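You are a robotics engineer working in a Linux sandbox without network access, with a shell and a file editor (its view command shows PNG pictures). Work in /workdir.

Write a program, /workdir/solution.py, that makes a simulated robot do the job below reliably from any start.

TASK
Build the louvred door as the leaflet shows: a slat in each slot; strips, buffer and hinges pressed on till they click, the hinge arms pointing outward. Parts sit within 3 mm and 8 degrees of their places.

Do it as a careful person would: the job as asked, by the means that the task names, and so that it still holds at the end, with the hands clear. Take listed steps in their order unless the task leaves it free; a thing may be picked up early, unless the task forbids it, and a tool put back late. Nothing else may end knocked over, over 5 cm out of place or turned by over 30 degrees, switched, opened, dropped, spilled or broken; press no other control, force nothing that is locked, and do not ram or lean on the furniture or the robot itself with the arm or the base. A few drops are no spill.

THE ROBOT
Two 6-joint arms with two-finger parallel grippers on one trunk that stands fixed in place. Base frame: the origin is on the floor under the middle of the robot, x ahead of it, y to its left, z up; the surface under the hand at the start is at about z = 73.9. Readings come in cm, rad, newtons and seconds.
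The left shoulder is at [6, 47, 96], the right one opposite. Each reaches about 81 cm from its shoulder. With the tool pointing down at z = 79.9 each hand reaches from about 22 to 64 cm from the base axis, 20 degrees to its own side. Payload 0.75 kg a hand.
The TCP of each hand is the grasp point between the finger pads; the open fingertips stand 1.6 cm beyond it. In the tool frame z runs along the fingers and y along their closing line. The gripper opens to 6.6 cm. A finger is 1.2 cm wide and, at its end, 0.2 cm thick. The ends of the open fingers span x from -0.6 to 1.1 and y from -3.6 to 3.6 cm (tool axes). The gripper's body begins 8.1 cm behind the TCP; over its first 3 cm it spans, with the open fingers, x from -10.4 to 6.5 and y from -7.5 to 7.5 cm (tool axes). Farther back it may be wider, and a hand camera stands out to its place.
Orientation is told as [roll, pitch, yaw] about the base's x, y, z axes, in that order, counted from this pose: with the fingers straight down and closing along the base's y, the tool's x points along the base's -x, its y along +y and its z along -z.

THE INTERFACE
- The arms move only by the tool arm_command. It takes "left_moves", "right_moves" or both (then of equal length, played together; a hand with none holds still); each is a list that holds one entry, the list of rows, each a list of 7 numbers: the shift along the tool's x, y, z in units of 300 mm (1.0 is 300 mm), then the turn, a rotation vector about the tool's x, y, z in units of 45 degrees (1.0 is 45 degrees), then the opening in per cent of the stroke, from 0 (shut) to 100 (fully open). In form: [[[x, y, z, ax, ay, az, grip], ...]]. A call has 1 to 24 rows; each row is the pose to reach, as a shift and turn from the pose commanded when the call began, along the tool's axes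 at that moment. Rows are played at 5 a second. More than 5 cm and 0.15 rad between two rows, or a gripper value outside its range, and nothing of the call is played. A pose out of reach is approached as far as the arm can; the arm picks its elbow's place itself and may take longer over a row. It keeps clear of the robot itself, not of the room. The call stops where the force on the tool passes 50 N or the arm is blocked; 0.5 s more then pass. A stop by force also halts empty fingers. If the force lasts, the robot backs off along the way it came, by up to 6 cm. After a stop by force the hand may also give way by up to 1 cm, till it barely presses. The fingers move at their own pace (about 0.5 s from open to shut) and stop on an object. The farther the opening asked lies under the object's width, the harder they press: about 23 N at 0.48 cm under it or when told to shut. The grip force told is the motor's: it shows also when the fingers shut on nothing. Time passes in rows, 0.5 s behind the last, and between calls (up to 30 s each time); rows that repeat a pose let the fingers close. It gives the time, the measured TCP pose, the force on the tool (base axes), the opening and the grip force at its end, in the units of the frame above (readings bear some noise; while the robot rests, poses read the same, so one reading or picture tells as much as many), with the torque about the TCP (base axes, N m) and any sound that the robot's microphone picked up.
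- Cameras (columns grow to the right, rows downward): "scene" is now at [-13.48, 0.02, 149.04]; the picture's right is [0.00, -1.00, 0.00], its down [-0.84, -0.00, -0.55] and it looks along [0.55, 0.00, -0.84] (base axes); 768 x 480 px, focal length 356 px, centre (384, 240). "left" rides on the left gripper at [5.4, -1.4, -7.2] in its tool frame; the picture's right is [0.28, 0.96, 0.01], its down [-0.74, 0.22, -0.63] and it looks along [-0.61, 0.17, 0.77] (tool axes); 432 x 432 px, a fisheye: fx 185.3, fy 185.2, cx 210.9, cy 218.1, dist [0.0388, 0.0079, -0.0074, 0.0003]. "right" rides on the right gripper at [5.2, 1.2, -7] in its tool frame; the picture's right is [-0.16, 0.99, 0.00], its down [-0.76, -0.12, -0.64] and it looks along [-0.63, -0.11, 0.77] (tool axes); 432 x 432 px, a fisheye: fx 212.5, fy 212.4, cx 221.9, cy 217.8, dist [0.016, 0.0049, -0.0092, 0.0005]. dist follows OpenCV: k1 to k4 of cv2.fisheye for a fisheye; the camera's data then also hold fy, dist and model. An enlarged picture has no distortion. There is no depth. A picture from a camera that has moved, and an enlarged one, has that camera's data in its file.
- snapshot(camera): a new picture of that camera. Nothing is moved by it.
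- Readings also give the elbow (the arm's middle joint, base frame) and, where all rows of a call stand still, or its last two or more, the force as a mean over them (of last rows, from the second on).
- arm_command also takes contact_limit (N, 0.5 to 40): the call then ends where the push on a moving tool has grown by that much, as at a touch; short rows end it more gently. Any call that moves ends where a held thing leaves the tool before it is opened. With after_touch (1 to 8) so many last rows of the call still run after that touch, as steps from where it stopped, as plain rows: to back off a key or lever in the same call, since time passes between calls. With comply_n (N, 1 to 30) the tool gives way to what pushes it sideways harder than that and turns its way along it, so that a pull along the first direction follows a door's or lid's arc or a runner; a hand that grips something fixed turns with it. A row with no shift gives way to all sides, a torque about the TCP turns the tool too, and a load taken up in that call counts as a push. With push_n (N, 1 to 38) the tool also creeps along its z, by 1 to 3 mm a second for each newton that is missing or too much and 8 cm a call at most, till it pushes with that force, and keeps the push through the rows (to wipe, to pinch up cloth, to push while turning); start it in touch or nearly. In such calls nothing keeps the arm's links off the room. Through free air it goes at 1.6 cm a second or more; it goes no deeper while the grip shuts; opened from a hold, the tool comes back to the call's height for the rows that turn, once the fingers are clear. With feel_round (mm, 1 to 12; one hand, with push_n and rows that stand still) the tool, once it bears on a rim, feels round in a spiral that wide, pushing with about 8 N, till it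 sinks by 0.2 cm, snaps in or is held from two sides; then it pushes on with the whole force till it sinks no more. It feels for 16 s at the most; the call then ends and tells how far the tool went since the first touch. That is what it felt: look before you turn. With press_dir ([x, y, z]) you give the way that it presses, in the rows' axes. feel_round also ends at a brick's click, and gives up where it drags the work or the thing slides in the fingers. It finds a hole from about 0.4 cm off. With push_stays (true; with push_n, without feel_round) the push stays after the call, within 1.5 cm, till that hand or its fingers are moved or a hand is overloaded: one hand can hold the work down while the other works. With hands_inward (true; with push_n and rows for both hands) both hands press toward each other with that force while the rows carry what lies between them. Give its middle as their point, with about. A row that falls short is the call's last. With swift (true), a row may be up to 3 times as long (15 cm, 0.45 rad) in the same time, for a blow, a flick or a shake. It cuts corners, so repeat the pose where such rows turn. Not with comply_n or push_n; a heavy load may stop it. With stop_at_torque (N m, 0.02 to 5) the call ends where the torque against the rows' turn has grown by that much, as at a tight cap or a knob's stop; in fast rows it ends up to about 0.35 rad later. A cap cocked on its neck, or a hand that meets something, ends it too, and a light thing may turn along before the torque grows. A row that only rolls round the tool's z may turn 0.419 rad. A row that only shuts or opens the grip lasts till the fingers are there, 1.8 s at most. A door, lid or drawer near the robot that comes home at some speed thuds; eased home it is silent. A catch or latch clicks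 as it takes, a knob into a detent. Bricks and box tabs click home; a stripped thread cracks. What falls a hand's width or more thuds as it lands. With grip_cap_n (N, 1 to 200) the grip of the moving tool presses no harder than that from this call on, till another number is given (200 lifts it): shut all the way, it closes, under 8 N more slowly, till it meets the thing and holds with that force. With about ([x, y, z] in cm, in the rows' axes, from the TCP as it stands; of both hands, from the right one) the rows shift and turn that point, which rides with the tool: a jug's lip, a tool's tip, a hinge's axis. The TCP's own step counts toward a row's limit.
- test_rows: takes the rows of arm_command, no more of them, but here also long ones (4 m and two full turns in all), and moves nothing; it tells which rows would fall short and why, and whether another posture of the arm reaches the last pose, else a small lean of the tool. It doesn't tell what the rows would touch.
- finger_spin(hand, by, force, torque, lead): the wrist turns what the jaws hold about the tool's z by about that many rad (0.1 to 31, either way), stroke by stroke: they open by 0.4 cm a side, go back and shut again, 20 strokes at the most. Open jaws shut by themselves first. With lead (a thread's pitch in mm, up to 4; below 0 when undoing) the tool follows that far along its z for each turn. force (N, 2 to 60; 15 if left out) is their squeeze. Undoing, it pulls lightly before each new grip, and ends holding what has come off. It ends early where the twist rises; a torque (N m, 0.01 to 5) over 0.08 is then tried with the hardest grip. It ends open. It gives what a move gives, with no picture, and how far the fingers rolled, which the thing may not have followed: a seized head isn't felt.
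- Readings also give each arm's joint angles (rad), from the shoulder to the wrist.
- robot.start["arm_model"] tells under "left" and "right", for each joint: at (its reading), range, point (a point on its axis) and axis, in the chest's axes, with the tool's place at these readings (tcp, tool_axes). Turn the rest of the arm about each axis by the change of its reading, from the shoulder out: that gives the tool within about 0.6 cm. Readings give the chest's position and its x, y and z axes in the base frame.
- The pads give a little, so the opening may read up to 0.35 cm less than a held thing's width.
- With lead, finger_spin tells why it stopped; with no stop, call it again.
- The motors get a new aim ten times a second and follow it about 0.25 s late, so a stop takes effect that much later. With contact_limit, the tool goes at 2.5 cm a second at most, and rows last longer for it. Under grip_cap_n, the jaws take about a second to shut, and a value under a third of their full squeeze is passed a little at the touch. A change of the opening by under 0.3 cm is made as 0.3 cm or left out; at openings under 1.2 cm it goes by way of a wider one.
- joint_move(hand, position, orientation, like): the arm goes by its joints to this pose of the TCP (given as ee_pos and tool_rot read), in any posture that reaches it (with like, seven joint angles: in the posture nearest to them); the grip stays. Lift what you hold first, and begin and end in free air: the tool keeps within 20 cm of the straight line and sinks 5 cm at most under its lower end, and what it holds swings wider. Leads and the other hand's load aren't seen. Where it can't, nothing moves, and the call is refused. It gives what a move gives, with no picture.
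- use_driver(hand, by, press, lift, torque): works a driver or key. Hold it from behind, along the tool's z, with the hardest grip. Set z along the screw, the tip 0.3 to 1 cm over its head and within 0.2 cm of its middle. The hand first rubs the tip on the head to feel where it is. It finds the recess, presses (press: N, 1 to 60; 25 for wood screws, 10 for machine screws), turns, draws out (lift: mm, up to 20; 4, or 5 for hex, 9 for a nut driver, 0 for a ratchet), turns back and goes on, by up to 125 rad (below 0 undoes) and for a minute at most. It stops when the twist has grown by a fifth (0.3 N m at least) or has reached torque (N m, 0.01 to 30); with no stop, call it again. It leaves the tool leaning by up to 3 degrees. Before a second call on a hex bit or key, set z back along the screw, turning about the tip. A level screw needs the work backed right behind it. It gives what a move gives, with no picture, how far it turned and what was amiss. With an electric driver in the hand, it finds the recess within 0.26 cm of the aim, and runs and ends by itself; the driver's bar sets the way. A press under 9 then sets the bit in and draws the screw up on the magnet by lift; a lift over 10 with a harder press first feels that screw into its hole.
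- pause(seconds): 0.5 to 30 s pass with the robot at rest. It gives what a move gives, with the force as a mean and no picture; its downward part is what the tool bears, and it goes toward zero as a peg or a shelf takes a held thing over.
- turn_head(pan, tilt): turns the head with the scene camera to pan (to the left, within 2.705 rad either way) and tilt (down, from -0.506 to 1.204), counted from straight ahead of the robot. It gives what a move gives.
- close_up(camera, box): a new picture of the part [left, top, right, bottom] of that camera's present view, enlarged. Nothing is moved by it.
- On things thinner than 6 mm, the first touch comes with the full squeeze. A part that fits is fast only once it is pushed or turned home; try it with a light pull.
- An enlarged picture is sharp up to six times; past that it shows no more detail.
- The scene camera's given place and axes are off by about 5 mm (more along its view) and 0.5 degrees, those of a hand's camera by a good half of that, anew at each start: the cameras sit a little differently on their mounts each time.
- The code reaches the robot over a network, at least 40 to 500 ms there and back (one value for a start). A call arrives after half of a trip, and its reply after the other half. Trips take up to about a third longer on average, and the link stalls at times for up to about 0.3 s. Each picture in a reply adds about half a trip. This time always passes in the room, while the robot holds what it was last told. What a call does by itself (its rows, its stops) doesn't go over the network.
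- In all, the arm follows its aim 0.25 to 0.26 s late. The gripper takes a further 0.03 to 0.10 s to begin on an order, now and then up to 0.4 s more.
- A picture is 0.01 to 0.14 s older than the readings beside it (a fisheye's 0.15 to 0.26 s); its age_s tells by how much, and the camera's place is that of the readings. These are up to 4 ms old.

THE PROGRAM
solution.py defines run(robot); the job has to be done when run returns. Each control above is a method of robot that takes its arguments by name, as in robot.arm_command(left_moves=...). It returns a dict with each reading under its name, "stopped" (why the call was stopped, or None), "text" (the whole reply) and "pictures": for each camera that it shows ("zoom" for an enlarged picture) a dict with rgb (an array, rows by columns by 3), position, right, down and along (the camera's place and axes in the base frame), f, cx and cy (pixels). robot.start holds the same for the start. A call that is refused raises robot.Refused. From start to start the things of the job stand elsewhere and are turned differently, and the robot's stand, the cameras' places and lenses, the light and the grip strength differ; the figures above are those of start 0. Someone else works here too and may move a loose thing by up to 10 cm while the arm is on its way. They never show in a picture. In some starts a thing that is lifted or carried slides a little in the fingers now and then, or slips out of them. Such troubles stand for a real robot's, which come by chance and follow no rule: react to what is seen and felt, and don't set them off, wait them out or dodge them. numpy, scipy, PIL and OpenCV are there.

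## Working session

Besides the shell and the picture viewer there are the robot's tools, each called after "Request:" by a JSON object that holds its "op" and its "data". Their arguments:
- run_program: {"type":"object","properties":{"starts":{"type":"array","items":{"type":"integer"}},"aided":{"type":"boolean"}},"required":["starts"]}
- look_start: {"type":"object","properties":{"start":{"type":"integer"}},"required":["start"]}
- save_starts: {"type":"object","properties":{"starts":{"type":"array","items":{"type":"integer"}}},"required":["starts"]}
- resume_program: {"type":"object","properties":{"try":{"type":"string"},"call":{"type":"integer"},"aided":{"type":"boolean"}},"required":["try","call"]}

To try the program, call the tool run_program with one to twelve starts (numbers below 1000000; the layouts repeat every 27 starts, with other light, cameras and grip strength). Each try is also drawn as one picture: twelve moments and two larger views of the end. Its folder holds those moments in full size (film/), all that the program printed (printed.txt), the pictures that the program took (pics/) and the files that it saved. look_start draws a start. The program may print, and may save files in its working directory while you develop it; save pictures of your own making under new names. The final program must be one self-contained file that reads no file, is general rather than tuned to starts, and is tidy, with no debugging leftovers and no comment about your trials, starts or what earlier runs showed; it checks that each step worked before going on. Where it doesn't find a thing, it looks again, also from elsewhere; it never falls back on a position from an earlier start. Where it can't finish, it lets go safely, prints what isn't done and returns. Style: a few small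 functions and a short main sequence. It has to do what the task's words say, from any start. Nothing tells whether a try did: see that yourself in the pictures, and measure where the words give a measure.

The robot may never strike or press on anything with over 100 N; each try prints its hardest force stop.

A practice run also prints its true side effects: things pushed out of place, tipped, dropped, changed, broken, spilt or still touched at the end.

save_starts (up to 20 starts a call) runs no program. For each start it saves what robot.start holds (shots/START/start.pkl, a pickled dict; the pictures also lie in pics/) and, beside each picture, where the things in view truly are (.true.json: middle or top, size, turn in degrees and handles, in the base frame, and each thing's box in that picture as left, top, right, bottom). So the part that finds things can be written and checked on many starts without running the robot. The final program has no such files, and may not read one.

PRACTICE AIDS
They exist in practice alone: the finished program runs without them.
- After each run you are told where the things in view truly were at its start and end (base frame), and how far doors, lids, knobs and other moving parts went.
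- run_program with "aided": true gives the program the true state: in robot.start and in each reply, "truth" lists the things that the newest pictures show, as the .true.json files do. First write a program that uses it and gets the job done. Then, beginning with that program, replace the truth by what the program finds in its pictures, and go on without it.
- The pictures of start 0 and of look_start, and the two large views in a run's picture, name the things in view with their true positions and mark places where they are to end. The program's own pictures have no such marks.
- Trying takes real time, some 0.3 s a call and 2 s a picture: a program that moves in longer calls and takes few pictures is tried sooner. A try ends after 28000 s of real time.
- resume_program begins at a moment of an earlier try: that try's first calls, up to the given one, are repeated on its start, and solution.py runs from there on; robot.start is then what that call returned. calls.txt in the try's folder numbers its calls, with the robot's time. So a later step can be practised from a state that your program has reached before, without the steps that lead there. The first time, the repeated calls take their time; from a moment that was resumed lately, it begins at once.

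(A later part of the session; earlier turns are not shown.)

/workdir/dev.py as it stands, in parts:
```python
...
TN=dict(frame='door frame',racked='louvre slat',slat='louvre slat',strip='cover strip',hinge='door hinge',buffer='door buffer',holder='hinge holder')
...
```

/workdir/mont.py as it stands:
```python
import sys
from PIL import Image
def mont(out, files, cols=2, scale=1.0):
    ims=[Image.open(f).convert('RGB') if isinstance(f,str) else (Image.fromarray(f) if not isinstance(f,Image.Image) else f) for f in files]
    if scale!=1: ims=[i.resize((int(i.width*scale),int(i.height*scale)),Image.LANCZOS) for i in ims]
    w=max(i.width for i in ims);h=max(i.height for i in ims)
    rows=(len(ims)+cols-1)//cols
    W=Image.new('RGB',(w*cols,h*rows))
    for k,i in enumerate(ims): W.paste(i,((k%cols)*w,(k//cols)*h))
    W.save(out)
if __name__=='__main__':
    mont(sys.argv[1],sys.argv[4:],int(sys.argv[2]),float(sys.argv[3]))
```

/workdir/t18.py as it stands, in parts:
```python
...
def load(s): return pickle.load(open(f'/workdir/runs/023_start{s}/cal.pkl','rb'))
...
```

```bash
cd /workdir && cat dev.py && cat t76.py sol_bench.py sol_dev.py && cp -r src bak/src_040
```

```text
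import sys,pickle,time,glob,json,os
os.environ['OPENBLAS_NUM_THREADS']='1'
sys.path.insert(0,'/workdir')
for _f in sorted(glob.glob('/workdir/src/*.py')): exec(compile(open(_f).read(),_f,'exec'))
from mont import mont
np.set_printoptions(precision=3,suppress=True,linewidth=170)
def draw(view,scene,k=2,crop=None,pad=25,cols=((255,0,0),(0,255,0),(255,0,255),(0,255,255),(255,255,0))):
    im=cv2.resize(view.rgb,None,fx=k,fy=k,interpolation=cv2.INTER_CUBIC); box=None
    for j,(sh,T) in enumerate(scene):
        if not len(sh.samples): continue
        P,al,_=view.edges(sh,T,scene)
        if not len(P): continue
        uv,n=view.place(T,P,al)
        for p in (uv+.5)*k-.5: cv2.circle(im,(int(p[0]*16),int(p[1]*16)),12,cols[j%5],-1,cv2.LINE_AA,4)
        if crop==j: box=(np.r_[uv.min(0)-pad,uv.max(0)+pad].clip(0)*k).astype(int)
    return im if box is None else im[box[1]:box[3],box[0]:box[2]]
def scaled(s): return np.diag([s,s,s,1.])
def rectify(view,T,xs,ys,res=40,grid=1.0):
    gx,gy=np.meshgrid(np.arange(xs[0],xs[1],1/res),np.arange(ys[1],ys[0],-1/res))
    im=view.read(view.rgb,view.project(apply(T,np.dstack([gx,gy,0*gx])))).copy()
    if grid:
        for x in np.arange(np.ceil(xs[0]),xs[1],grid):
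            u=int(round((x-xs[0])*res)); cv2.putText(im,'%g'%x,(u-5,12),0,.38,(255,0,0),1)
            for y in np.arange(np.ceil(ys[0]),ys[1],grid):
                v=int(round((ys[1]-y)*res)); cv2.drawMarker(im,(u,v),(255,0,0),cv2.MARKER_CROSS,4)
                if x==np.ceil(xs[0]): cv2.putText(im,'%g'%y,(0,v-2),0,.38,(255,0,0),1)
    return im
def data(s): return pickle.load(open(glob.glob(f'/workdir/runs/00[789]_start{s}/data.pkl')[0],'rb'))
def true_scale(D):
    t=[t for t in D['truth'] if t['name']=='door frame'][0]; return (t['size'][0]+t['size'][1])/57.6,t['foot_top_z'][0]
LIMIT=[2600]; LOG=[sys.stdout]; CALLS=[0]
def log(*a): print('%4d'%CALLS[0],*[round(float(v),2) if isinstance(v,(float,np.floating)) else v for v in a],flush=True,file=LOG[0])
_n=[0]
def show(fit,tag,k=2):
    ims=[draw(v,sc,k if v.dist is not None else 1.8) for v,sc in zip(fit.views,fit.scenes(fit.x))]
    _n[0]+=1; h=max(i.shape[0] for i in ims)
    cv2.imwrite(f'f{CALLS[0]:04d}_{tag}.jpg',np.hstack([np.pad(i,((0,h-i.shape[0]),(0,0),(0,0))) for i in ims])[...,::-1])
def truth_of(tr,name): return [t for t in tr if t['name']==name]
def _gs(v): return {k:x for k,x in v.__dict__.items() if k not in('tone','door','paints','segments','_distances','distances')}
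def _ss(v,d): v.__dict__.update(d,door=np.zeros(d['size'][::-1],bool),_distances=None,tone=cv2.GaussianBlur(np.log(d['rgb'].astype(np.float32)+40),(0,0),.8))
View.__getstate__,View.__setstate__=_gs,_ss
Controls.__getstate__=lambda c:dict(clicked=False,gains=getattr(c,"gains",dict.fromkeys(("scene","left","right"),1.)))
def save_cell(cell,name): pickle.dump(cell,open(name,'wb'))
def load_cell(robot,name):
    cell=pickle.load(open(name,'rb')); cell.robot.robot=robot
    return cell
KEEP={'bad','about'}
def keep(cell,tag,*a): cell.truth=getattr(getattr(cell.robot,'robot',None),'scene_truth',None); tag in KEEP and save_cell((cell,*a),f'k{CALLS[0]:04d}_{tag}.pkl')
def tally(fit):
    L=fit.labels
    return ' | '.join(' '.join('%d/%d'%(fit.hits[m].sum(),m.sum()) for i in range(len(fit.views)) for m in [(L[:,0]==i)&(L[:,1]==j)])+' w%d'%(100*fit.worst_match(j)) for j in np.unique(L[:,1]))
def aided_start(robot):
    cell=Cell(robot)
    for arm in cell.arms: park(cell,arm)
    robot.turn_head(pan=0,tilt=0.88)
    r=robot.snapshot(camera='scene'); cell.overview=View(r['pictures']['scene']); cell.truth=r['truth']
    t=truth_of(r['truth'],'door frame')[0]; k=cell.scale=(t['size'][0]+t['size'][1])/57.6
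    log('true',t,k)
    cell.frame=Thing('frame',FRAME.scaled(k),shift(*t['centre'][:2],t['foot_top_z'][0]+3.4*k)@turn(Z*t['yaw']*DEG))
    cell.fixtures.append(Thing(Shape(1).box((66,80),(-30,30),(74,102)),pose()))
    calibrate(cell); cell.fixtures.pop()
    return cell
def truth_parts(cell,tr):
    k=cell.scale; K=cell.kinds; out=[]
    sl=np.array([t['centre'] for t in truth_of(tr,'louvre slat')]); rack=truth_of(tr,'slat rack') or [dict(yaw=np.arctan2(*(sl[-1]-sl[0])[1::-1])/DEG)]
    for t in tr:
        C=pose(t['centre']);Yw=turn(Z*t['yaw']*DEG)
        if t['name']=='louvre slat': out.append(Thing(K['slat'].shape,C@turn(Z*rack[0]['yaw']*DEG),K['slat']))
        if t['name']=='cover strip': out.append(Thing(K['strip'].shape,C@Yw@turn(Z*np.pi/2)@shift(z=-.8*k),K['strip']))
        if t['name']=='door hinge': out.append(Thing(K['hinge'].shape,C@Yw@turn(-X*min(t['tilt'],38)*DEG)@shift(0,-1.73*k,-.88*k),K['hinge']))
        if t['name']=='door buffer': out.append(Thing(K['buffer'].shape,C@Yw@turn(X*np.pi/2)@shift(z=-.35*k),K['buffer']))
        if t['name'] in('hinge holder','slat rack'):
            a,b,c=np.array(t['size'])/2
            if t['tilt'] in range(45,135): a,c=c,a
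            cell.fixtures.append(Thing(Shape().box((-a,a),(-b,b),(-c,c)),C@Yw))
    return out
class Dummy:
    def __init__(s,start): s.start=start
def offline_cell(s):
    cell=Cell(Dummy(pickle.load(open(f'/workdir/shots/{s}/start.pkl','rb'))))
    tr=json.load(open(glob.glob(f'/workdir/shots/{s}/pics/*scene.true.json')[0]))['things']
    t=truth_of(tr,'door frame')[0]; k=cell.scale=(t['size'][0]+t['size'][1])/57.6; cell.table=t['foot_top_z'][0]
    cell.frame=Thing('frame',FRAME.scaled(k),shift(*t['centre'][:2],t['foot_top_z'][0]+3.4*k)@turn(Z*t['yaw']*DEG))
    for a in cell.arms: a.read=a.ik(shift(24,54*a.side,110)@TOOL_DOWN)
    cell.kinds=kinds_of_kit(k); cell.parts=truth_parts(cell,tr); cell.truth=tr
    return cell
def gname(kind,j):
    g=kind.grasps[0,j]; p=apply(g,PINCH); z=g[:3,2]
    return 'w%.1f at %s z%s x%s'%(kind.widths[j],p.round(1),z.round(1),g[:3,0].round(1))
TRACE=[]
def trace(arm):
    r=arm.reply; n=arm.name
    TRACE.append((n,arm.command.copy(),arm.read.copy(),r.get(n+'_mean force',r[n+'_contact_force']),r[n+'_moment'],r['clock']))
    extra=[l for l in r['text'].split('\n') if not l.startswith(('left_','right_','left joints','right joints','clock','chest','head','stops so far'))]
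    if extra: log('   TEXT',extra,[k for k in r if not k.startswith(('left','right','st','text','c','head','truth','pic'))])
def force(arm): return np.array(arm.reply.get(arm.name+'_mean force',arm.reply[arm.name+'_contact_force']))
def true_in_frame(cell,name):
    tr=cell.robot.snapshot(camera='scene')['truth']; t=truth_of(tr,'door frame')[0]; k=cell.scale
    F=shift(*t['centre'][:2],t['foot_top_z'][0]+3.4*k)@turn(Z*t['yaw']*DEG)
    log('TRUE frame',t['centre'],t['yaw'],[(p.round(1).tolist(),u['tilt']) for u in truth_of(tr,name) for p in [apply(inv(F),np.array(u['centre']))/k] if abs(p[0])<17 and abs(p[1])<13])
class Fake:
    """offline robot: zooms are put together from stored pictures"""
    def __init__(s,D,pics=None):
        s.D=D; s.start=D['start']; s.n=0
        s.pics=pics if pics is not None else D['tiles']+[p[1] if isinstance(p,tuple) else p for p in D['parts']]
    def snapshot(s,camera): return {'pictures':{'scene':s.D['scene']}}
    def close_up(s,camera,box):
        s.n+=1; p=dict(s.D['scene']); k=768/(box[2]-box[0])
        p.update(f=p['f']*k,cx=(p['cx']-box[0])*k,cy=(p['cy']-box[1])*k)
        u,v=np.meshgrid(np.arange(768)+.5,np.arange(480)+.5); x,y=(u-p['cx'])/p['f'],(v-p['cy'])/p['f']; out=None
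        for q in [s.D['scene']]+sorted(s.pics,key=lambda q:q['f']):
            U,V=(x*q['f']+q['cx']-.5).astype(np.float32),(y*q['f']+q['cy']-.5).astype(np.float32); h,w=q['rgb'].shape[:2]
            a=(np.minimum(np.minimum(U,w-1-U),np.minimum(V,h-1-V))/12).clip(0,1)[...,None]
            if out is not None and not a.any(): continue
            src=q['rgb'] if q['f']<1.3*p['f'] else cv2.GaussianBlur(q['rgb'],(0,0),.4*q['f']/p['f'])
            im=cv2.remap(src,U,V,cv2.INTER_CUBIC,borderMode=cv2.BORDER_REPLICATE).astype(np.float32)
            out=im if out is None else out*(1-a)+im*a
        p['rgb']=out.astype(np.uint8); return {'pictures':{'zoom':p}}
TN=dict(frame='door frame',racked='louvre slat',slat='louvre slat',strip='cover strip',hinge='door hinge',buffer='door buffer',holder='hinge holder')
def fake_cell(s):
    D=data(s); cell=Cell(Fake(D)); cell.truth=D['truth']
    for a in cell.arms: a.read=a.ik(shift(24,54*a.side,110)@TOOL_DOWN)
    o=cell.overview=View(D['scene']); k,z=cell.scale,cell.table=true_scale(D); t=truth_of(D['truth'],'door frame')[0]
    F=shift(*t['centre'][:2],z+3.4*k)@turn(Z*t['yaw']*DEG); cell.frame=Thing('frame',FRAME.scaled(k),F); v=cell.zoom(apply(F,FRAME.skin*1.2))
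    fix=lambda x:o.told@untwist(x)@inv(o.told)
    f=Fit([v],lambda x:[[(cell.frame.shape,inv(fix(x)@v.told)@F)]],SCENE_CAMERA_ERROR).search().refine()
    cell.camera_fix=fix(f.x); o.eye=cell.camera_fix@o.told
    return cell

def show_things(cell,views,tag,things=None):
    views=views if isinstance(views,list) else [views]; ims=[]
    for v in views:
        ims.append(draw(v,[(t.shape if things is None or t in things else t.bulk,inv(v.eye)@t.pose) for t in cell.things()],1 if v.size[0]>800 else 2 if v.dist is not None else 1.8))
    _n[0]+=1; h=max(i.shape[0] for i in ims)
    cv2.imwrite(f'f{CALLS[0]:04d}_{tag}.jpg',np.hstack([np.pad(i,((0,h-i.shape[0]),(0,0),(0,0))) for i in ims])[...,::-1])
def failed(cell,e):
    log('FAILED',e); str(e)!='dropped' and print(CALLS[0],'F',str(e)[4:44])
    if cell.robot.robot.truth: log('   truth',[(t['name'][-6:],t['centre'],t['yaw'],t['tilt']) for t in cell.robot.robot.truth if t['name'] in TN.values()])
class Counting:
    def __init__(s,robot): s.r=robot; s.start=robot.start; s.Refused=robot.Refused; s.truth=s.scene_truth=s.pending=None
    def __getattr__(s,n):
        def call(**k):
            if CALLS[0]==LIMIT[0]: LIMIT[0]=0; raise Lost('too many calls')
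            CALLS[0]+=1; r=getattr(s.r,n)(**k)
            if r.get('truth') and r.get('pictures'): s.truth=r['truth']
            if r.get('truth') and k=={'camera':'scene'}: s.scene_truth=r['truth']; s.pending and log('   NOW',[(t['centre'],t['yaw'],t['tilt']) for t in r['truth'] if t['name']==TN[s.pending] and not (s.pending=='slat' and t['tilt'] in (54,55,56,89,90,91,124,125,126))]); s.pending=None
            return r
        return call
def checkpoint(cell,name): save_cell(cell,f'cell{CALLS[0]}.pkl'); log('=====',name,len(cell.held_by(cell.frame)))
def dev_run(robot,resume=None,call=0,count=13):
    robot=Counting(robot); LOG[0]=open('log.txt','w'); t=time.time(); CALLS[0]=call
    if not resume: run(robot)
    else:
        cell=load_cell(robot,f'/workdir/runs/{resume}/cell{call}.pkl'); cell.mishaps=0
        try:
            for name,seat in seats(cell.scale)[len(cell.held_by(cell.frame)):][:count]: mount(cell,name,seat)
        except Lost as e: print('LOST',e); log('LOST',e)
        clear_hands(cell); report(cell)
    print('real %d cpu %d'%(time.time()-t,time.process_time()))
def crops(cell,views,part,N=200,pad=20):
    row=[]
    for v in views:
        uv=v.pixels(part.skin); c=(uv.min(0)+uv.max(0))/2; h=np.ptp(uv,axis=0).max()/2*1.25+pad; k=N/(2*h)
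        M=np.array([[k,0,N/2-k*c[0]],[0,k,N/2-k*c[1]]]); im=cv2.warpAffine(v.rgb,M,(N,N),flags=cv2.INTER_CUBIC); im2=im.copy()
        sc=[(t.shape,inv(v.eye)@t.pose) for t in cell.things()+[part]]+[(s,inv(v.eye)@T) for s,T in v.bodies]
        P,al,_=v.edges(part.shape,inv(v.eye)@part.pose,sc)
        if len(P):
            for p in v.place(inv(v.eye)@part.pose,P,al)[0]@M[:,:2].T+M[:,2]: cv2.circle(im2,(int(p[0]*16),int(p[1]*16)),8,(255,0,0),-1,cv2.LINE_AA,4)
        row+=[im,im2]
    return np.hstack(row+[np.zeros_like(im)]*(6-len(row)))
def vsave(rows): cv2.imwrite('/workdir/v.png',np.vstack(rows)[...,::-1])

def with_drops(robot,which=None):
    """opens the fingers once for some of the seats, on a random move"""
    rng=np.random.default_rng(int(abs(sum(robot.start['left_ee_pos'])*1e4))+SEED[0]); play=Arm.play; cells=[]; cp=checkpoint
    plan={i:int(rng.choice([0,0,1,1,2,3])) for i in (which or [rng.integers(0,4),rng.integers(4,8),rng.integers(8,10),rng.integers(10,12),12])}
    def check(cell,name): cells[:]=[cell]; cp(cell,name)
    def dropping(arm,path,pace=1.0,free=True):
        cell=cells and cells[0]; held=cell and cell.held_by(arm); i=cell and len(cell.held_by(cell.frame))
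        if held and i in plan:
            plan[i]-=1
            if plan[i]<0:
                del plan[i]; u=rng.uniform(.3,1)*len(path); k=int(u); P=[arm.q]+list(path)
                play(arm,P[1:k+1]+[P[k]+(u-k)*(P[k+1]-P[k])],pace); log('DROP',held[0].name,held[0].pose[:3,3]); print(CALLS[0],'DROP',held[0].name,held[0].pose[:3,3].round())
                arm.grip(min(arm.width+1.5,STROKE)); arm.grip(0); cell.robot.robot.pending=held[0].name; raise Failed('dropped')
        play(arm,path,pace,free)
    Arm.play=dropping; globals()['checkpoint']=check
SEED=[0]

def with_near_drops(robot):
    """tries has_landed on empty seats, and opens the fingers near some seats"""
    rng=np.random.default_rng(int(abs(sum(robot.start['left_ee_pos'])*1e4))+SEED[0]); play=Arm.play; cells=[]; cp=checkpoint
    plan={i:int(rng.integers(0,5)) for i in [rng.integers(0,4),rng.integers(4,8),rng.integers(8,10),rng.integers(10,12),12]}
    def check(cell,name):
        cells[:]=[cell]; cp(cell,name); i=len(cell.held_by(cell.frame)); seat=seats(cell.scale)[i][1]
        if i in (0,4,7,8,9,10,12):
            cell.mishaps=1; r=has_landed(cell,Thing(name,cell.kinds[name].shape,cell.frame.pose@seat),seat); log('EMPTY',name,r); r and print('FALSE LANDED',name); park(cell,*cell.arms)
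    def dropping(arm,path,pace=1.0,free=True):
        cell=cells and cells[0]; held=cell and cell.held_by(arm); i=cell and len(cell.held_by(cell.frame))
        if held and i in plan and size((held[0].pose-cell.frame.pose@seats(cell.scale)[i][1])[:3,3])<7.5:
            plan[i]-=1
            if plan[i]<0:
                del plan[i]; log('DROP',held[0].name,held[0].pose[:3,3]); print(CALLS[0],'DROP',held[0].name)
                arm.grip(min(arm.width+1.,STROKE)); arm.grip(0); cell.robot.robot.pending=held[0].name; raise Failed('dropped')
        play(arm,path,pace,free)
    Arm.play=dropping; globals()['checkpoint']=check

def pic(run,name):
    p=json.load(open(f'/workdir/runs/{run}/pics/{name}.json')); p['rgb']=cv2.imread(f'/workdir/runs/{run}/pics/{name}.png')[...,::-1].copy(); return p
def first_pano(run):
    """a cell as it is at the first panorama of a run, and that panorama"""
    cell=Cell(Dummy(pickle.load(open('/workdir/shots/0/start.pkl','rb'))))
    for a in cell.arms: a.read=a.ik(shift(24,54*a.side,110)@TOOL_DOWN)
    names=[os.path.basename(f)[:-4] for f in sorted(glob.glob(f'/workdir/runs/{run}/pics/0[01][0-9]_*.png'))]
    sc=[n for n in names if n.endswith('scene') and n[:3]!='000'][0]; t=[pic(run,n) for n in names if n.endswith('zoom')][:6]
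    cell.overview=cell.scene_view(pic(run,sc))
    return cell,cell.scene_view({**t[0],'rgb':np.vstack([np.hstack([p['rgb'] for p in t[i:i+3]]) for i in (0,3)])})
RATED=[]
def trace_rated(rated): RATED.extend(rated); del RATED[:-400]

def with_bench_drops(robot):
    """lets parts fall on the bare bench after they are picked up"""
    rng=np.random.default_rng(int(abs(sum(robot.start['left_ee_pos'])*1e4))+SEED[0]); pu=pick_up
    plan={int(rng.integers(0,4)),int(rng.integers(4,8)),8,9,int(rng.integers(10,12))}
    def dropping(cell,part,seat):
        pu(cell,part,seat); i=len(cell.held_by(cell.frame)); arm=part.holder
        if i not in plan: return
        plan.remove(i); H=[]
        for _ in range(2500):
            T=shift(rng.uniform(30,58),rng.uniform(-15,55)*arm.side)@turn([*rng.normal(0,.6,2),0])@turn(Z*rng.uniform(-3.14,3.14))@TOOL_DOWN
            T[2,3]=cell.table+rng.uniform(5,9)-apply(T@part.place,part.shape.skin)[:,2].min(); H.append(T)
        H=np.array(H); H=H[arm.margin(H)>.2]; H=H[cell.hand_room(arm,H)>2]
        P=apply(H@part.place,part.shape.skin); P[...,2]=cell.table+.8
        free=np.min([clearance(t.bulk,apply(inv(t.pose),P)) for t in cell.things() if t is not part],0)
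        k=np.argmax(free.clip(None,3)+(P[...,0].min(1)>20)+(part.name=='strip')*np.abs(H[:,2,1]).clip(0,.8))
        travel(cell,arm,H[k]); log('DROP',part.name,part.pose[:3,3],free[k]); print(CALLS[0],'DROP',part.name)
        arm.grip(min(arm.width+2.5,STROKE)); arm.slide(arm.hand@shift(z=-3)); arm.grip(0); cell.robot.robot.pending=part.name; raise Failed('dropped')
    globals()['pick_up']=dropping

def survey_at(run,call):
    """the cell and the panorama of the survey that ends at or after this call"""
    import re
    num=lambda f:int(re.findall(r'cell(\d+)',f)[0])
    cell=load_cell(None,max([f for f in glob.glob(f'runs/{run}/cell*.pkl') if num(f)<=call+7] or [min(glob.glob(f'runs/{run}/cell*.pkl'),key=num)],key=num))
    G=white_balance(pic(run,'000_scene')['rgb'])
    def tint(n): p=pic(run,n); p['rgb']=(p['rgb']*G).round().clip(0,255).astype(np.uint8); return p
    names=sorted((os.path.basename(f)[:-4] for f in glob.glob(f'runs/{run}/pics/*.png')),key=lambda n:int(n.split('_')[0]))[3:]
    calls=[int(l.split()[0]) for l in open(f'runs/{run}/calls.txt') if 'snapshot' in l or 'close_up' in l]
    i=next(i for i,(n,c) in enumerate(zip(names,calls)) if n.endswith('scene') and c+6>=call)
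    for a in cell.arms: a.read=a.ik(shift(24,54*a.side,110)@TOOL_DOWN)-a.offset
    t=[tint(n) for n in names[i+1:i+7]]; cell.overview=cell.scene_view(tint(names[i]))
    for p in cell.things(): p.likeness=0
    return cell,cell.scene_view({**t[0],'rgb':np.vstack([np.hstack([p['rgb'] for p in t[i:i+3]]) for i in (0,3)])})
from dev import *
import dev
dev.log=lambda *a:None
for a in sys.argv[1:]:
    run,call=a.split(':'); cell,v=survey_at(run.replace('/','_start'),int(call)); find_frame(cell,v)
    cell.parts=cell.held_by(cell.frame); cell.fixtures=[]; k=cell.kinds['slat']; n=missing(cell,k)
    F=[t for name in ('racked slat','slat') for t in find(cell,v,name,k.shape,n)]
    F.sort(key=lambda t:-t.pose[1,3])
    print(a,n,' '.join('%s%d@%.0f,%.0f'%(t.name[0],100*t.likeness,*t.pose[:2,3]) for t in F),flush=True)
import sys; sys.path.insert(0,'/workdir')
import dev
def run(robot):
    dev.with_bench_drops(robot); dev.dev_run(robot)
import sys; sys.path.insert(0,'/workdir')
import dev
def run(robot): dev.dev_run(robot)
```

```bash
cd /workdir && ls runs/040_start234 | tail -40; sh lg.sh 040_start234 895 965 200 2>/dev/null | head -60; cat lg.sh
```

```text
f0719_hover.jpg
f0726_hover.jpg
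f0737_in.jpg
f0745_seated.jpg
f0756_about.jpg
f0762_pick.jpg
f0771_lifted.jpg
f0787_survey.jpg
f0795_about.jpg
f0801_pick.jpg
f0810_lifted.jpg
f0820_hover.jpg
f0827_hover.jpg
f0836_in.jpg
f0843_hover.jpg
f0850_hover.jpg
f0860_in.jpg
f0875_about.jpg
f0880_pick.jpg
f0889_lifted.jpg
f0905_survey.jpg
f0912_about.jpg
f0917_pick.jpg
f0926_lifted.jpg
f0935_meet.jpg
f0947_taken.jpg
f0960_hover.jpg
film
film.png
k0564_about.pkl
k0643_about.pkl
k0756_about.pkl
k0795_about.pkl
k0875_about.pkl
k0912_about.pkl
k0960_bad.pkl
log.txt
pics
printed.txt
solution.py
 899 NOW [([36.9, -15.5, 77.4], 161.0, 0), ([53.6, -38.9, 73.8], 172.0, 96)]
 905 frame [.38, .39, .49, .6, .71] 1.02 [39.329 -7.603 76.483 0. 0. -.328]
 905 find racked slat 0 ['8', '8', '5']
 905 find strip 3 ['*70', '41', '47', '34', '34', '29'] [53.7 -37.6 73.8]
 905 find hinge 4 ['*72', '*69', '68', '38', '37', '31', '31'] [25.1 -25.7 74.7] [55.8 -51.8 74.7]
 905 find buffer 3 ['*53', '53', '50', '30', '28', '23'] [39.1 -58.1 73.8]
 905 find holder 1 ['*73', '69', '67', '60'] [31.3 -46.9 73.9]
 912 find strip 1 ['*66', '66', '66', '61'] [53.6 -37.5 74. ]
 912 find strip 1 ['*66', '66', '65', '61'] [53.6 -37.5 74. ]
 912 pick right w1.6 at [-.2 3.1 .8] z[1. 0. -0.] x[0. -1. -0.] 7.8 0 [0. 0. 0.]
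 917 look pick [.93] 134/145 166/176 w83 like .9 [-.02 .02 .06 .01 -0. 0. ]
 921 err 0 [.159 -.132 .325 .002 .004 .004] 1.36
 922 closed 1.52 1.6
 926 look lifted [.9] 117/133 140/151 w84 like .79 [-.2 -.01 -.27 -.02 -.01 0. ]
 926 bring inf 5.07 0
 926 swap w1.5 at [0. 2.5 1.1] z[0. -.5 -.9] x[-0. -.9 .5]
 935 look meet [.2, .68] 147/223 32/59 140/188 w56 like .83 [.05 .02 .08 -.01 .01 .01]
 939 err 0 [-0. -.06 -.077 -.001 0. .001] 1.61
 940 closed 1.31 1.5
 947 look taken [.73] 68/110 92/127 185/235 w62 like .83 [-.06 -.06 .09 .01 .01 .02]
 949 bring 1.23 6.01 -1
 951 witness 114 4.42
 955 err 2.82 [.067 .166 -.164 -.001 -.001 -.001] 1.47
 960 look hover [.4, .37] 83/111 110/305 24/131 w22 | 14/160 79/305 21/155 w12 like .64 [.04 -.01 .14 .01 -0. -.01] [-0. 0. -.03 -0. 0. -.01]
 960 FAILED the strip is not where it should be
# lg.sh RUN from to [width]
awk -v a=$2 -v b=$3 '$1>=a && $1<=b' runs/$1/log.txt | grep -v "  truth" | sed -E 's/ +/ /g; s/\b0\.([0-9])/.\1/g; s/\[ /[/g' | cut -c1-${4:-170}
```

```bash
cd /workdir && cat src/d_arm.py; sed -n 925,936p runs/040_start234/calls.txt | cut -c1-400; cat > t77.py <<'E'
from dev import *
cell,views,*_=pickle.load(open('runs/040_start234/k0912_about.pkl','rb'))
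for t in cell.fixtures:
    if t.name=='backdrop': print(t.shape.hulls[0].round(1).tolist())
for t in cell.truth: 
    if t['name'] not in TN.values(): print(t)
E
python t77.py
```

```text
# ---------------------------------------------------------------- the arms

UPPER_ARM, FOREARM, HAND, ELBOW_BEND, STROKE = 30.594, 30.0, 19.97, 0.1965, 6.6
AXES = (Z, Y, Y, Z, Y, Z)
JOINT_RANGE = np.array([(-3.0, -1.8, 0.4, -3.03, 0.15, -3.03), (3.0, 1.22, 3.0, 3.03, 2.2, 3.03)])
JOINT_OFFSET = np.array([0.018, 0.008, 0.01, 0.045, 0.028, 0.028])
DEAD_BAND = np.array([0.0015, 0.011, 0.0055, 0.0015, 0.0015, 0.0015])
SAG = np.array([0, 0.02, 0.006, 0, 0, 0])
STIFFNESS = 100 * np.array([70, 235, 250, 55, 85, 10])
HAND_PLAY = np.repeat([0.08, 0.004], 3)


class Controls:
    """Calls the robot's controls, and notes whether a part has been heard to click home and not to pop out again."""

    def __init__(self, robot):
        self.robot, self.start, self.clicked = robot, robot.start, False
        self.gains = {camera: white_balance(picture["rgb"]) for camera, picture in robot.start["pictures"].items()}

    def call(self, control, **arguments):
        try:
            reply = getattr(self.robot, control)(**arguments)
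        except self.robot.Refused as refusal:
            raise Failed(f"{control} was refused: {refusal}") from None
        for sound in re.findall("snap|click|pop", str(reply.get("heard"))):
            self.clicked = sound != "pop"
        return reply

    def picture(self, camera, box=None):
        """A picture, or a part of it enlarged, without the camera's colour cast."""
        reply = self.call("close_up", camera=camera, box=box) if box else self.call("snapshot", camera=camera)
        picture = reply["pictures"]["zoom" if box else camera]
        return {**picture, "rgb": (picture["rgb"] * self.gains[camera]).round().clip(0, 255).astype(np.uint8)}


class Arm:
    """One arm. Its joint angles q are the true ones: the readings plus the offsets found for them."""

    def __init__(self, robot, name):
        self.robot, self.name, self.side = robot, name, 1 if name == "left" else -1
        self.shoulder = np.add(robot.start["chest position"], robot.start["arm_model"][name]["point"][1])
        self.offset, self.way, self.trim, self.opening = np.zeros(6), np.zeros(6), np.eye(4), STROKE
        self.note(robot.start)
        self.command, self.benches = self.read, []
        self.mount = inv(self.hand) @ View(robot.start["pictures"][name]).told

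    def note(self, reply):
        self.reply, self.width = reply, reply[self.name + "_width"]
        self.read = np.delete(reply[self.name + "_joint angles"], 2) * [-self.side, 1, 1, -self.side, 1, -self.side]

    @property
    def q(self):
        return self.read + self.offset

    @property
    def hand(self):
        return self.fk(self.q) @ self.trim

    pose = hand

    def links(self, q):
        """The poses at the six joints and at the TCP."""
        T, poses = pose(self.shoulder), []
        for axis, angle, length in zip(AXES, q + [0, ELBOW_BEND, -ELBOW_BEND, 0, 0, 0],
                                       (0, UPPER_ARM, FOREARM, 0, 0, HAND)):
            poses.append(T @ turn(axis * angle))
            T = poses[-1] @ shift(z=length)
        return np.array(poses + [T])

    def fk(self, q):
        return self.links(q)[-1]

    def ik(self, T):
        """Joint angles for one hand pose or many; out of reach, the elbow comes out stretched."""
        T = T @ inv(self.trim)
        wrist = T[..., :3, 3] - HAND * T[..., :3, 2] - self.shoulder
        elbow = np.arccos(np.clip((size(wrist) ** 2 - UPPER_ARM ** 2 - FOREARM ** 2) / (2 * UPPER_ARM * FOREARM), -1, 1))
        pan = np.arctan2(wrist[..., 1], wrist[..., 0])
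        lift = np.arccos(unit(wrist)[..., 2]) - np.arctan2(np.sin(elbow), UPPER_ARM / FOREARM + np.cos(elbow))
        forearm = Rotation.from_euler("ZY", np.c_[pan.ravel(), (lift + elbow).ravel()]).as_matrix()
        M = forearm.reshape(*pan.shape, 3, 3).mT @ T[..., :3, :3]
        return np.stack([pan, lift - ELBOW_BEND, elbow + ELBOW_BEND, np.arctan2(M[..., 1, 2], M[..., 0, 2]),
                         np.arccos(M[..., 2, 2].clip(-1, 1)), np.arctan2(M[..., 2, 1], -M[..., 2, 0])], -1)

    def margin(self, T):
        """How far the joints stay from their limits at these hand poses."""
        read = self.ik(T) - self.offset
        return np.minimum(read - JOINT_RANGE[0], JOINT_RANGE[1] - read).min(-1)

    def send(self, commands, pace=1.0):
        """Plays joint commands as rows."""
        poses = [self.fk(self.command)]
        for a, b in zip([self.command] + commands, commands):
            for count in itertools.count(1):
                steps = [self.fk(q) for q in np.linspace(a, b, count + 1)]
                strides = np.array([twist(inv(u) @ v) for u, v in zip(steps, steps[1:])])
                if size(strides[:, :3]).max() < 4.8 * pace and size(strides[:, 3:]).max() < 0.14 * pace:
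                    break
            poses += steps[1:]
        for first in range(0, len(poses) - 1, 20):
            rows = [[*(twist(inv(poses[first]) @ T) / np.repeat([30, 45 * DEG], 3)).tolist(), 100 * self.opening / STROKE]
                    for T in poses[first + 1:first + 21]]
            self.note(self.robot.call("arm_command", **{self.name + "_moves": [rows]}))
            trace(self)
            if self.reply["stopped"]:
                self.command = self.read - SAG
                raise Failed(f"the {self.name} arm stopped: {self.reply['stopped']}")
            if "out of reach" in self.reply["text"]:
                raise Short(f"the {self.name} arm falls short")
        self.command = commands[-1]

    def play(self, path, pace=1.0, free=True):
        """Goes through joint angles, leading each joint by its dead band. A free move ends without contact."""
        commands, before = [], self.read
        for a, b in zip([self.q, *path], path):
            way = np.where(np.abs(b - a) > 0.002, np.sign(b - a), self.way)
            if np.any(way != self.way):
                commands.append(([self.command] + commands)[-1] + (way - self.way) * DEAD_BAND)
            commands.append(b - self.offset - SAG + way * DEAD_BAND)
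            self.way = way
        try:
            self.send(commands + commands[-1:], pace)
        except Short:
            free = True
        if free:
            stuck = np.abs(self.read - before) < 0.0015
            self.way = np.where(stuck, ((self.command - self.read + SAG) / DEAD_BAND).clip(-1, 1), self.way)
            self.command = self.read - SAG + self.way * DEAD_BAND

    def slide(self, goal, free=True):
        """Moves the hand along a straight line; the shorter that is, the slower."""
        step = twist(inv(self.hand) @ goal)
        shares = np.linspace(0, 1, int(size(step[:3]) / 2) + 2)[1:]
        path = self.ik(np.array([self.hand @ untwist(step * k) for k in shares]))
        self.play(list(path), np.clip(size(step[:3]) / 10, 0.09, 0.25), free)

    def strain(self, q, point):
        """How far each joint has to be commanded beyond q, for each newton that presses a point straight down."""
        links = self.links(q)[:6]
        return np.einsum("ni,nij,nj->n", np.cross(point - links[:, :3, 3], -Z), links[:, :3, :3], AXES) / STIFFNESS

    def press(self, point, most):
        """Presses a point straight down, harder and harder, till there is a click; then eases off without pulling."""
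        rest, read, first, strain = self.command, self.read, self.hand[:3, 3], self.strain(self.q, point)
        with contextlib.suppress(Failed):
            with contextlib.suppress(Short):
                for force in most * np.array([0.2, 0.42, 0.6, 0.73, 0.83, 0.92, 1]):
                    felt = size(self.reply.get(self.name + "_mean force", self.reply[self.name + "_contact_force"]))
                    log("   press", force, felt, self.robot.clicked, self.hand[:3, 3] - first)
                    if self.robot.clicked or felt > 45 or size(self.hand[:3, 3] - first) > 1.2:
                        break
                    self.send([rest + force * strain] * 3)
            self.send(list(np.linspace(self.command, rest + self.read - read + 3 * strain, 7)))
            log("   eased", self.reply[self.name + "_contact_force"], self.hand[:3, 3] - first)

    def grip(self, opening):
        """Sets the fingers; where the jolt of their touch stops them, they are told once more."""
        self.opening = float(np.clip(opening, 0, STROKE))
        try:
            self.send([self.command] * 3)
        except Failed:
            self.send([self.command] * 3)

    def view(self):
        self.note(self.robot.call("pause", seconds=0.5))
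        view = View(self.robot.picture(self.name))
        self.benches += [view.bench] * (len(self.benches) < 7)
        view.eye, view.arm, view.bench = self.hand @ self.mount, self, np.median(self.benches, 0)
        return view


925 1564.4 s snapshot
926 1564.8 s close_up
927 1570.5 s arm_command
928 1573.8 s arm_command
929 1575.4 s arm_command
930 1579.8 s arm_command
931 1581.1 s pause
932 1581.3 s snapshot
933 1582.7 s pause
934 1583.0 s snapshot
935 1583.4 s close_up
936 1589.7 s arm_command
[[71.4, -93.3, 73.0], [75.1, -96.7, 73.0], [78.8, -100.0, 73.0], [82.5, -103.4, 73.0], [88.9, -73.9, 73.0], [85.9, -77.1, 73.0], [83.0, -80.4, 73.0], [80.1, -83.6, 73.0], [77.2, -86.9, 73.0], [74.3, -90.1, 73.0], [103.7, -87.3, 73.0], [100.0, -83.9, 73.0], [96.3, -80.6, 73.0], [92.6, -77.3, 73.0], [86.2, -106.7, 73.0], [89.1, -103.5, 73.0], [92.1, -100.2, 73.0], [95.0, -97.0, 73.0], [97.9, -93.8, 73.0], [100.8, -90.5, 73.0], [71.4, -93.3, 73.0], [72.1, -94.0, 77.3], [72.9, -94.7, 81.6], [73.6, -95.3, 85.9], [74.3, -96.0, 90.2], [75.1, -96.7, 94.4], [75.8, -97.3, 98.7], [88.9, -73.9, 73.0], [89.6, -74.6, 77.3], [90.3, -75.3, 81.6], [91.1, -75.9, 85.9], [91.8, -76.6, 90.2], [92.6, -77.3, 94.4], [93.3, -77.9, 98.7], [103.7, -87.3, 73.0], [104.5, -88.0, 77.3], [105.2, -88.6, 81.6], [105.9, -89.3, 85.9], [106.7, -90.0, 90.2], [107.4, -90.6, 94.4], [108.2, -91.3, 98.7], [86.2, -106.7, 73.0], [87.0, -107.4, 77.3], [87.7, -108.1, 81.6], [88.5, -108.7, 85.9], [89.2, -109.4, 90.2], [89.9, -110.1, 94.4], [90.7, -110.7, 98.7], [76.6, -98.0, 103.0], [80.3, -101.4, 103.0], [84.0, -104.7, 103.0], [87.7, -108.1, 103.0], [94.1, -78.6, 103.0], [91.1, -81.8, 103.0], [88.2, -85.1, 103.0], [85.3, -88.3, 103.0], [82.4, -91.5, 103.0], [79.5, -94.8, 103.0], [108.9, -92.0, 103.0], [105.2, -88.6, 103.0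], [101.5, -85.3, 103.0], [97.8, -81.9, 103.0], [91.4, -111.4, 103.0], [94.3, -108.2, 103.0], [97.3, -104.9, 103.0], [100.2, -101.7, 103.0], [103.1, -98.5, 103.0], [106.0, -95.2, 103.0]]
[[88.9, -73.9, 73.0], [93.2, -76.4, 73.0], [97.5, -78.9, 73.0], [101.9, -81.4, 73.0], [102.4, -50.3, 73.0], [100.1, -54.2, 73.0], [97.9, -58.2, 73.0], [95.6, -62.1, 73.0], [93.4, -66.0, 73.0], [91.1, -70.0, 73.0], [119.7, -60.2, 73.0], [115.4, -57.7, 73.0], [111.0, -55.2, 73.0], [106.7, -52.8, 73.0], [106.2, -83.8, 73.0], [108.5, -79.9, 73.0], [110.7, -76.0, 73.0], [113.0, -72.0, 73.0], [115.2, -68.1, 73.0], [117.5, -64.1, 73.0], [88.9, -73.9, 73.0], [89.7, -74.4, 77.3], [90.6, -74.9, 81.6], [91.5, -75.4, 85.9], [92.3, -75.9, 90.2], [93.2, -76.4, 94.4], [94.1, -76.9, 98.7], [102.4, -50.3, 73.0], [103.2, -50.8, 77.3], [104.1, -51.3, 81.6], [105.0, -51.8, 85.9], [105.8, -52.3, 90.2], [106.7, -52.8, 94.4], [107.6, -53.3, 98.7], [119.7, -60.2, 73.0], [120.6, -60.7, 77.3], [121.5, -61.2, 81.6], [122.3, -61.7, 85.9], [123.2, -62.2, 90.2], [124.1, -62.7, 94.4], [124.9, -63.2, 98.7], [106.2, -83.8, 73.0], [107.1, -84.3, 77.3], [108.0, -84.8, 81.6], [108.8, -85.3, 85.9], [109.7, -85.8, 90.2], [110.6, -86.3, 94.4], [111.4, -86.8, 98.7], [94.9, -77.4, 103.0], [99.3, -79.9, 103.0], [103.6, -82.3, 103.0], [108.0, -84.8, 103.0], [108.4, -53.8, 103.0], [106.2, -57.7, 103.0], [103.9, -61.6, 103.0], [101.7, -65.6, 103.0], [99.4, -69.5, 103.0], [97.2, -73.4, 103.0], [125.8, -63.7, 103.0], [121.5, -61.2, 103.0], [117.1, -58.7, 103.0], [112.8, -56.2, 103.0], [112.3, -87.3, 103.0], [114.5, -83.4, 103.0], [116.8, -79.4, 103.0], [119.0, -75.5, 103.0], [121.3, -71.6, 103.0], [123.5, -67.6, 103.0]]
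[[102.4, -50.3, 73.0], [107.1, -51.8, 73.0], [111.9, -53.2, 73.0], [116.7, -54.7, 73.0], [110.4, -24.3, 73.0], [109.1, -28.6, 73.0], [107.7, -33.0, 73.0], [106.4, -37.3, 73.0], [105.0, -41.6, 73.0], [103.7, -46.0, 73.0], [129.5, -30.2, 73.0], [124.8, -28.7, 73.0], [120.0, -27.3, 73.0], [115.2, -25.8, 73.0], [121.5, -56.2, 73.0], [122.8, -51.9, 73.0], [124.1, -47.6, 73.0], [125.5, -43.2, 73.0], [126.8, -38.9, 73.0], [128.2, -34.6, 73.0], [102.4, -50.3, 73.0], [103.3, -50.6, 77.3], [104.3, -50.9, 81.6], [105.2, -51.2, 85.9], [106.2, -51.5, 90.2], [107.1, -51.8, 94.4], [108.1, -52.1, 98.7], [110.4, -24.3, 73.0], [111.4, -24.6, 77.3], [112.3, -24.9, 81.6], [113.3, -25.2, 85.9], [114.2, -25.5, 90.2], [115.2, -25.8, 94.4], [116.2, -26.1, 98.7], [129.5, -30.2, 73.0], [130.5, -30.5, 77.3], [131.4, -30.8, 81.6], [132.4, -31.1, 85.9], [133.3, -31.4, 90.2], [134.3, -31.7, 94.4], [135.3, -32.0, 98.7], [121.5, -56.2, 73.0], [122.4, -56.5, 77.3], [123.4, -56.8, 81.6], [124.3, -57.1, 85.9], [125.3, -57.4, 90.2], [126.2, -57.7, 94.4], [127.2, -58.0, 98.7], [109.0, -52.4, 103.0], [113.8, -53.8, 103.0], [118.6, -55.3, 103.0], [123.4, -56.8, 103.0], [117.1, -26.4, 103.0], [115.8, -30.7, 103.0], [114.4, -35.0, 103.0], [113.1, -39.4, 103.0], [111.7, -43.7, 103.0], [110.4, -48.0, 103.0], [136.2, -32.3, 103.0], [131.4, -30.8, 103.0], [126.7, -29.3, 103.0], [121.9, -27.8, 103.0], [128.1, -58.3, 103.0], [129.5, -54.0, 103.0], [130.8, -49.6, 103.0], [132.2, -45.3, 103.0], [133.5, -41.0, 103.0], [134.9, -36.6, 103.0]]
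[[110.4, -24.3, 73.0], [115.4, -24.7, 73.0], [120.4, -25.1, 73.0], [125.4, -25.5, 73.0], [112.7, 2.8, 73.0], [112.3, -1.7, 73.0], [111.9, -6.2, 73.0], [111.6, -10.7, 73.0], [111.2, -15.2, 73.0], [110.8, -19.8, 73.0], [132.6, 1.2, 73.0], [127.6, 1.6, 73.0], [122.6, 2.0, 73.0], [117.7, 2.4, 73.0], [130.4, -25.9, 73.0], [130.7, -21.4, 73.0], [131.1, -16.9, 73.0], [131.5, -12.4, 73.0], [131.9, -7.9, 73.0], [132.2, -3.3, 73.0], [110.4, -24.3, 73.0], [111.4, -24.4, 77.3], [112.4, -24.5, 81.6], [113.4, -24.5, 85.9], [114.4, -24.6, 90.2], [115.4, -24.7, 94.4], [116.4, -24.8, 98.7], [112.7, 2.8, 73.0], [113.7, 2.7, 77.3], [114.7, 2.7, 81.6], [115.7, 2.6, 85.9], [116.7, 2.5, 90.2], [117.7, 2.4, 94.4], [118.7, 2.3, 98.7], [132.6, 1.2, 73.0], [133.6, 1.1, 77.3], [134.6, 1.0, 81.6], [135.6, 0.9, 85.9], [136.6, 0.8, 90.2], [137.6, 0.8, 94.4], [138.6, 0.7, 98.7], [130.4, -25.9, 73.0], [131.4, -26.0, 77.3], [132.4, -26.1, 81.6], [133.3, -26.2, 85.9], [134.3, -26.3, 90.2], [135.3, -26.4, 94.4], [136.3, -26.4, 98.7], [117.4, -24.9, 103.0], [122.4, -25.3, 103.0], [127.4, -25.7, 103.0], [132.4, -26.1, 103.0], [119.7, 2.3, 103.0], [119.3, -2.3, 103.0], [118.9, -6.8, 103.0], [118.5, -11.3, 103.0], [118.2, -15.8, 103.0], [117.8, -20.4, 103.0], [139.6, 0.6, 103.0], [134.6, 1.0, 103.0], [129.6, 1.4, 103.0], [124.6, 1.8, 103.0], [137.3, -26.5, 103.0], [137.7, -22.0, 103.0], [138.1, -17.5, 103.0], [138.5, -13.0, 103.0], [138.8, -8.4, 103.0], [139.2, -3.9, 103.0]]
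[[112.7, 2.8, 73.0], [117.6, 3.6, 73.0], [122.6, 4.3, 73.0], [127.5, 5.0, 73.0], [108.2, 33.0, 73.0], [108.8, 28.7, 73.0], [109.5, 24.4, 73.0], [110.1, 20.1, 73.0], [110.8, 15.7, 73.0], [111.4, 11.4, 73.0], [112.0, 7.1, 73.0], [128.0, 35.9, 73.0], [123.0, 35.2, 73.0], [118.1, 34.4, 73.0], [113.1, 33.7, 73.0], [132.5, 5.8, 73.0], [131.8, 10.1, 73.0], [131.2, 14.4, 73.0], [130.5, 18.7, 73.0], [129.9, 23.0, 73.0], [129.2, 27.3, 73.0], [128.6, 31.6, 73.0], [112.7, 2.8, 73.0], [113.7, 3.0, 77.3], [114.7, 3.1, 81.6], [115.6, 3.3, 85.9], [116.6, 3.4, 90.2], [117.6, 3.6, 94.4], [118.6, 3.7, 98.7], [108.2, 33.0, 73.0], [109.2, 33.1, 77.3], [110.2, 33.3, 81.6], [111.1, 33.4, 85.9], [112.1, 33.6, 90.2], [113.1, 33.7, 94.4], [114.1, 33.9, 98.7], [128.0, 35.9, 73.0], [128.9, 36.1, 77.3], [129.9, 36.2, 81.6], [130.9, 36.4, 85.9], [131.9, 36.5, 90.2], [132.9, 36.7, 94.4], [133.9, 36.8, 98.7], [132.5, 5.8, 73.0], [133.4, 5.9, 77.3], [134.4, 6.1, 81.6], [135.4, 6.2, 85.9], [136.4, 6.4, 90.2], [137.4, 6.5, 94.4], [138.4, 6.7, 98.7], [119.6, 3.9, 103.0], [124.5, 4.6, 103.0], [129.5, 5.3, 103.0], [134.4, 6.1, 103.0], [115.1, 34.0, 103.0], [115.7, 29.7, 103.0], [116.4, 25.4, 103.0], [117.0, 21.1, 103.0], [117.7, 16.8, 103.0], [118.3, 12.5, 103.0], [119.0, 8.2, 103.0], [134.9, 37.0, 103.0], [129.9, 36.2, 103.0], [125.0, 35.5, 103.0], [120.0, 34.7, 103.0], [139.4, 6.8, 103.0], [138.7, 11.1, 103.0], [138.1, 15.4, 103.0], [137.5, 19.7, 103.0], [136.8, 24.0, 103.0], [136.2, 28.3, 103.0], [135.5, 32.7, 103.0]]
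[[108.2, 33.0, 73.0], [112.8, 34.9, 73.0], [117.4, 36.8, 73.0], [122.1, 38.6, 73.0], [97.1, 60.2, 73.0], [98.9, 55.6, 73.0], [100.8, 51.1, 73.0], [102.6, 46.6, 73.0], [104.5, 42.0, 73.0], [106.3, 37.5, 73.0], [115.6, 67.7, 73.0], [110.9, 65.8, 73.0], [106.3, 63.9, 73.0], [101.7, 62.1, 73.0], [126.7, 40.5, 73.0], [124.8, 45.1, 73.0], [123.0, 49.6, 73.0], [121.1, 54.1, 73.0], [119.3, 58.7, 73.0], [117.4, 63.2, 73.0], [108.2, 33.0, 73.0], [109.1, 33.3, 77.3], [110.0, 33.7, 81.6], [111.0, 34.1, 85.9], [111.9, 34.5, 90.2], [112.8, 34.9, 94.4], [113.7, 35.2, 98.7], [97.1, 60.2, 73.0], [98.0, 60.5, 77.3], [98.9, 60.9, 81.6], [99.8, 61.3, 85.9], [100.8, 61.7, 90.2], [101.7, 62.1, 94.4], [102.6, 62.4, 98.7], [115.6, 67.7, 73.0], [116.5, 68.1, 77.3], [117.4, 68.5, 81.6], [118.3, 68.9, 85.9], [119.3, 69.2, 90.2], [120.2, 69.6, 94.4], [121.1, 70.0, 98.7], [126.7, 40.5, 73.0], [127.6, 40.9, 77.3], [128.5, 41.3, 81.6], [129.5, 41.7, 85.9], [130.4, 42.1, 90.2], [131.3, 42.4, 94.4], [132.2, 42.8, 98.7], [114.7, 35.6, 103.0], [119.3, 37.5, 103.0], [123.9, 39.4, 103.0], [128.5, 41.3, 103.0], [103.5, 62.8, 103.0], [105.4, 58.3, 103.0], [107.2, 53.7, 103.0], [109.1, 49.2, 103.0], [110.9, 44.7, 103.0], [112.8, 40.1, 103.0], [122.0, 70.4, 103.0], [117.4, 68.5, 103.0], [112.8, 66.6, 103.0], [108.2, 64.7, 103.0], [133.2, 43.2, 103.0], [131.3, 47.7, 103.0], [129.5, 52.3, 103.0], [127.6, 56.8, 103.0], [125.7, 61.3, 103.0], [123.9, 65.9, 103.0]]
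[[97.1, 60.2, 73.0], [101.0, 63.2, 73.0], [105.0, 66.3, 73.0], [108.9, 69.3, 73.0], [73.8, 90.2, 73.0], [76.7, 86.5, 73.0], [79.6, 82.7, 73.0], [82.5, 79.0, 73.0], [85.4, 75.2, 73.0], [88.3, 71.4, 73.0], [91.2, 67.7, 73.0], [94.1, 63.9, 73.0], [89.6, 102.5, 73.0], [85.6, 99.4, 73.0], [81.7, 96.4, 73.0], [77.7, 93.3, 73.0], [112.9, 72.4, 73.0], [110.0, 76.2, 73.0], [107.0, 79.9, 73.0], [104.1, 83.7, 73.0], [101.2, 87.4, 73.0], [98.3, 91.2, 73.0], [95.4, 95.0, 73.0], [92.5, 98.7, 73.0], [97.1, 60.2, 73.0], [97.8, 60.8, 77.3], [98.6, 61.4, 81.6], [99.4, 62.0, 85.9], [100.2, 62.6, 90.2], [101.0, 63.2, 94.4], [101.8, 63.8, 98.7], [73.8, 90.2, 73.0], [74.6, 90.8, 77.3], [75.3, 91.5, 81.6], [76.1, 92.1, 85.9], [76.9, 92.7, 90.2], [77.7, 93.3, 94.4], [78.5, 93.9, 98.7], [89.6, 102.5, 73.0], [90.4, 103.1, 77.3], [91.2, 103.7, 81.6], [92.0, 104.3, 85.9], [92.7, 104.9, 90.2], [93.5, 105.5, 94.4], [94.3, 106.1, 98.7], [112.9, 72.4, 73.0], [113.7, 73.0, 77.3], [114.4, 73.6, 81.6], [115.2, 74.2, 85.9], [116.0, 74.9, 90.2], [116.8, 75.5, 94.4], [117.6, 76.1, 98.7], [102.6, 64.4, 103.0], [106.5, 67.5, 103.0], [110.5, 70.6, 103.0], [114.4, 73.6, 103.0], [79.3, 94.5, 103.0], [82.2, 90.8, 103.0], [85.1, 87.0, 103.0], [88.0, 83.2, 103.0], [90.9, 79.5, 103.0], [93.9, 75.7, 103.0], [96.8, 72.0, 103.0], [99.7, 68.2, 103.0], [95.1, 106.8, 103.0], [91.2, 103.7, 103.0], [87.2, 100.6, 103.0], [83.3, 97.6, 103.0], [118.4, 76.7, 103.0], [115.5, 80.5, 103.0], [112.6, 84.2, 103.0], [109.7, 88.0, 103.0], [106.8, 91.7, 103.0], [103.8, 95.5, 103.0], [100.9, 99.2, 103.0], [98.0, 103.0, 103.0]]
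[[67.5, 85.1, 73.0], [70.9, 88.8, 73.0], [74.3, 92.5, 73.0], [77.7, 96.2, 73.0], [66.0, 86.5, 73.0], [79.5, 101.3, 73.0], [76.1, 97.6, 73.0], [72.8, 93.9, 73.0], [69.4, 90.2, 73.0], [81.0, 99.9, 73.0], [67.5, 85.1, 73.0], [68.2, 85.9, 77.3], [68.9, 86.6, 81.6], [69.5, 87.3, 85.9], [70.2, 88.1, 90.2], [70.9, 88.8, 94.4], [71.6, 89.6, 98.7], [66.0, 86.5, 73.0], [66.7, 87.2, 77.3], [67.4, 88.0, 81.6], [68.0, 88.7, 85.9], [68.7, 89.5, 90.2], [69.4, 90.2, 94.4], [70.1, 90.9, 98.7], [79.5, 101.3, 73.0], [80.2, 102.0, 77.3], [80.9, 102.7, 81.6], [81.5, 103.5, 85.9], [82.2, 104.2, 90.2], [82.9, 104.9, 94.4], [83.6, 105.7, 98.7], [81.0, 99.9, 73.0], [81.7, 100.6, 77.3], [82.4, 101.3, 81.6], [83.1, 102.1, 85.9], [83.7, 102.8, 90.2], [84.4, 103.6, 94.4], [85.1, 104.3, 98.7], [72.2, 90.3, 103.0], [75.6, 94.0, 103.0], [79.0, 97.7, 103.0], [82.4, 101.3, 103.0], [70.7, 91.7, 103.0], [84.3, 106.4, 103.0], [80.9, 102.7, 103.0], [77.5, 99.0, 103.0], [74.1, 95.4, 103.0], [85.8, 105.0, 103.0]]
{'name': 'corner post', 'centre': [40.9, 69.4, 81.1], 'size': [2.7, 2.7, 13.7], 'yaw': -105.0, 'tilt': 0, 'foot_top_z': [74.3, 88.0]}
```

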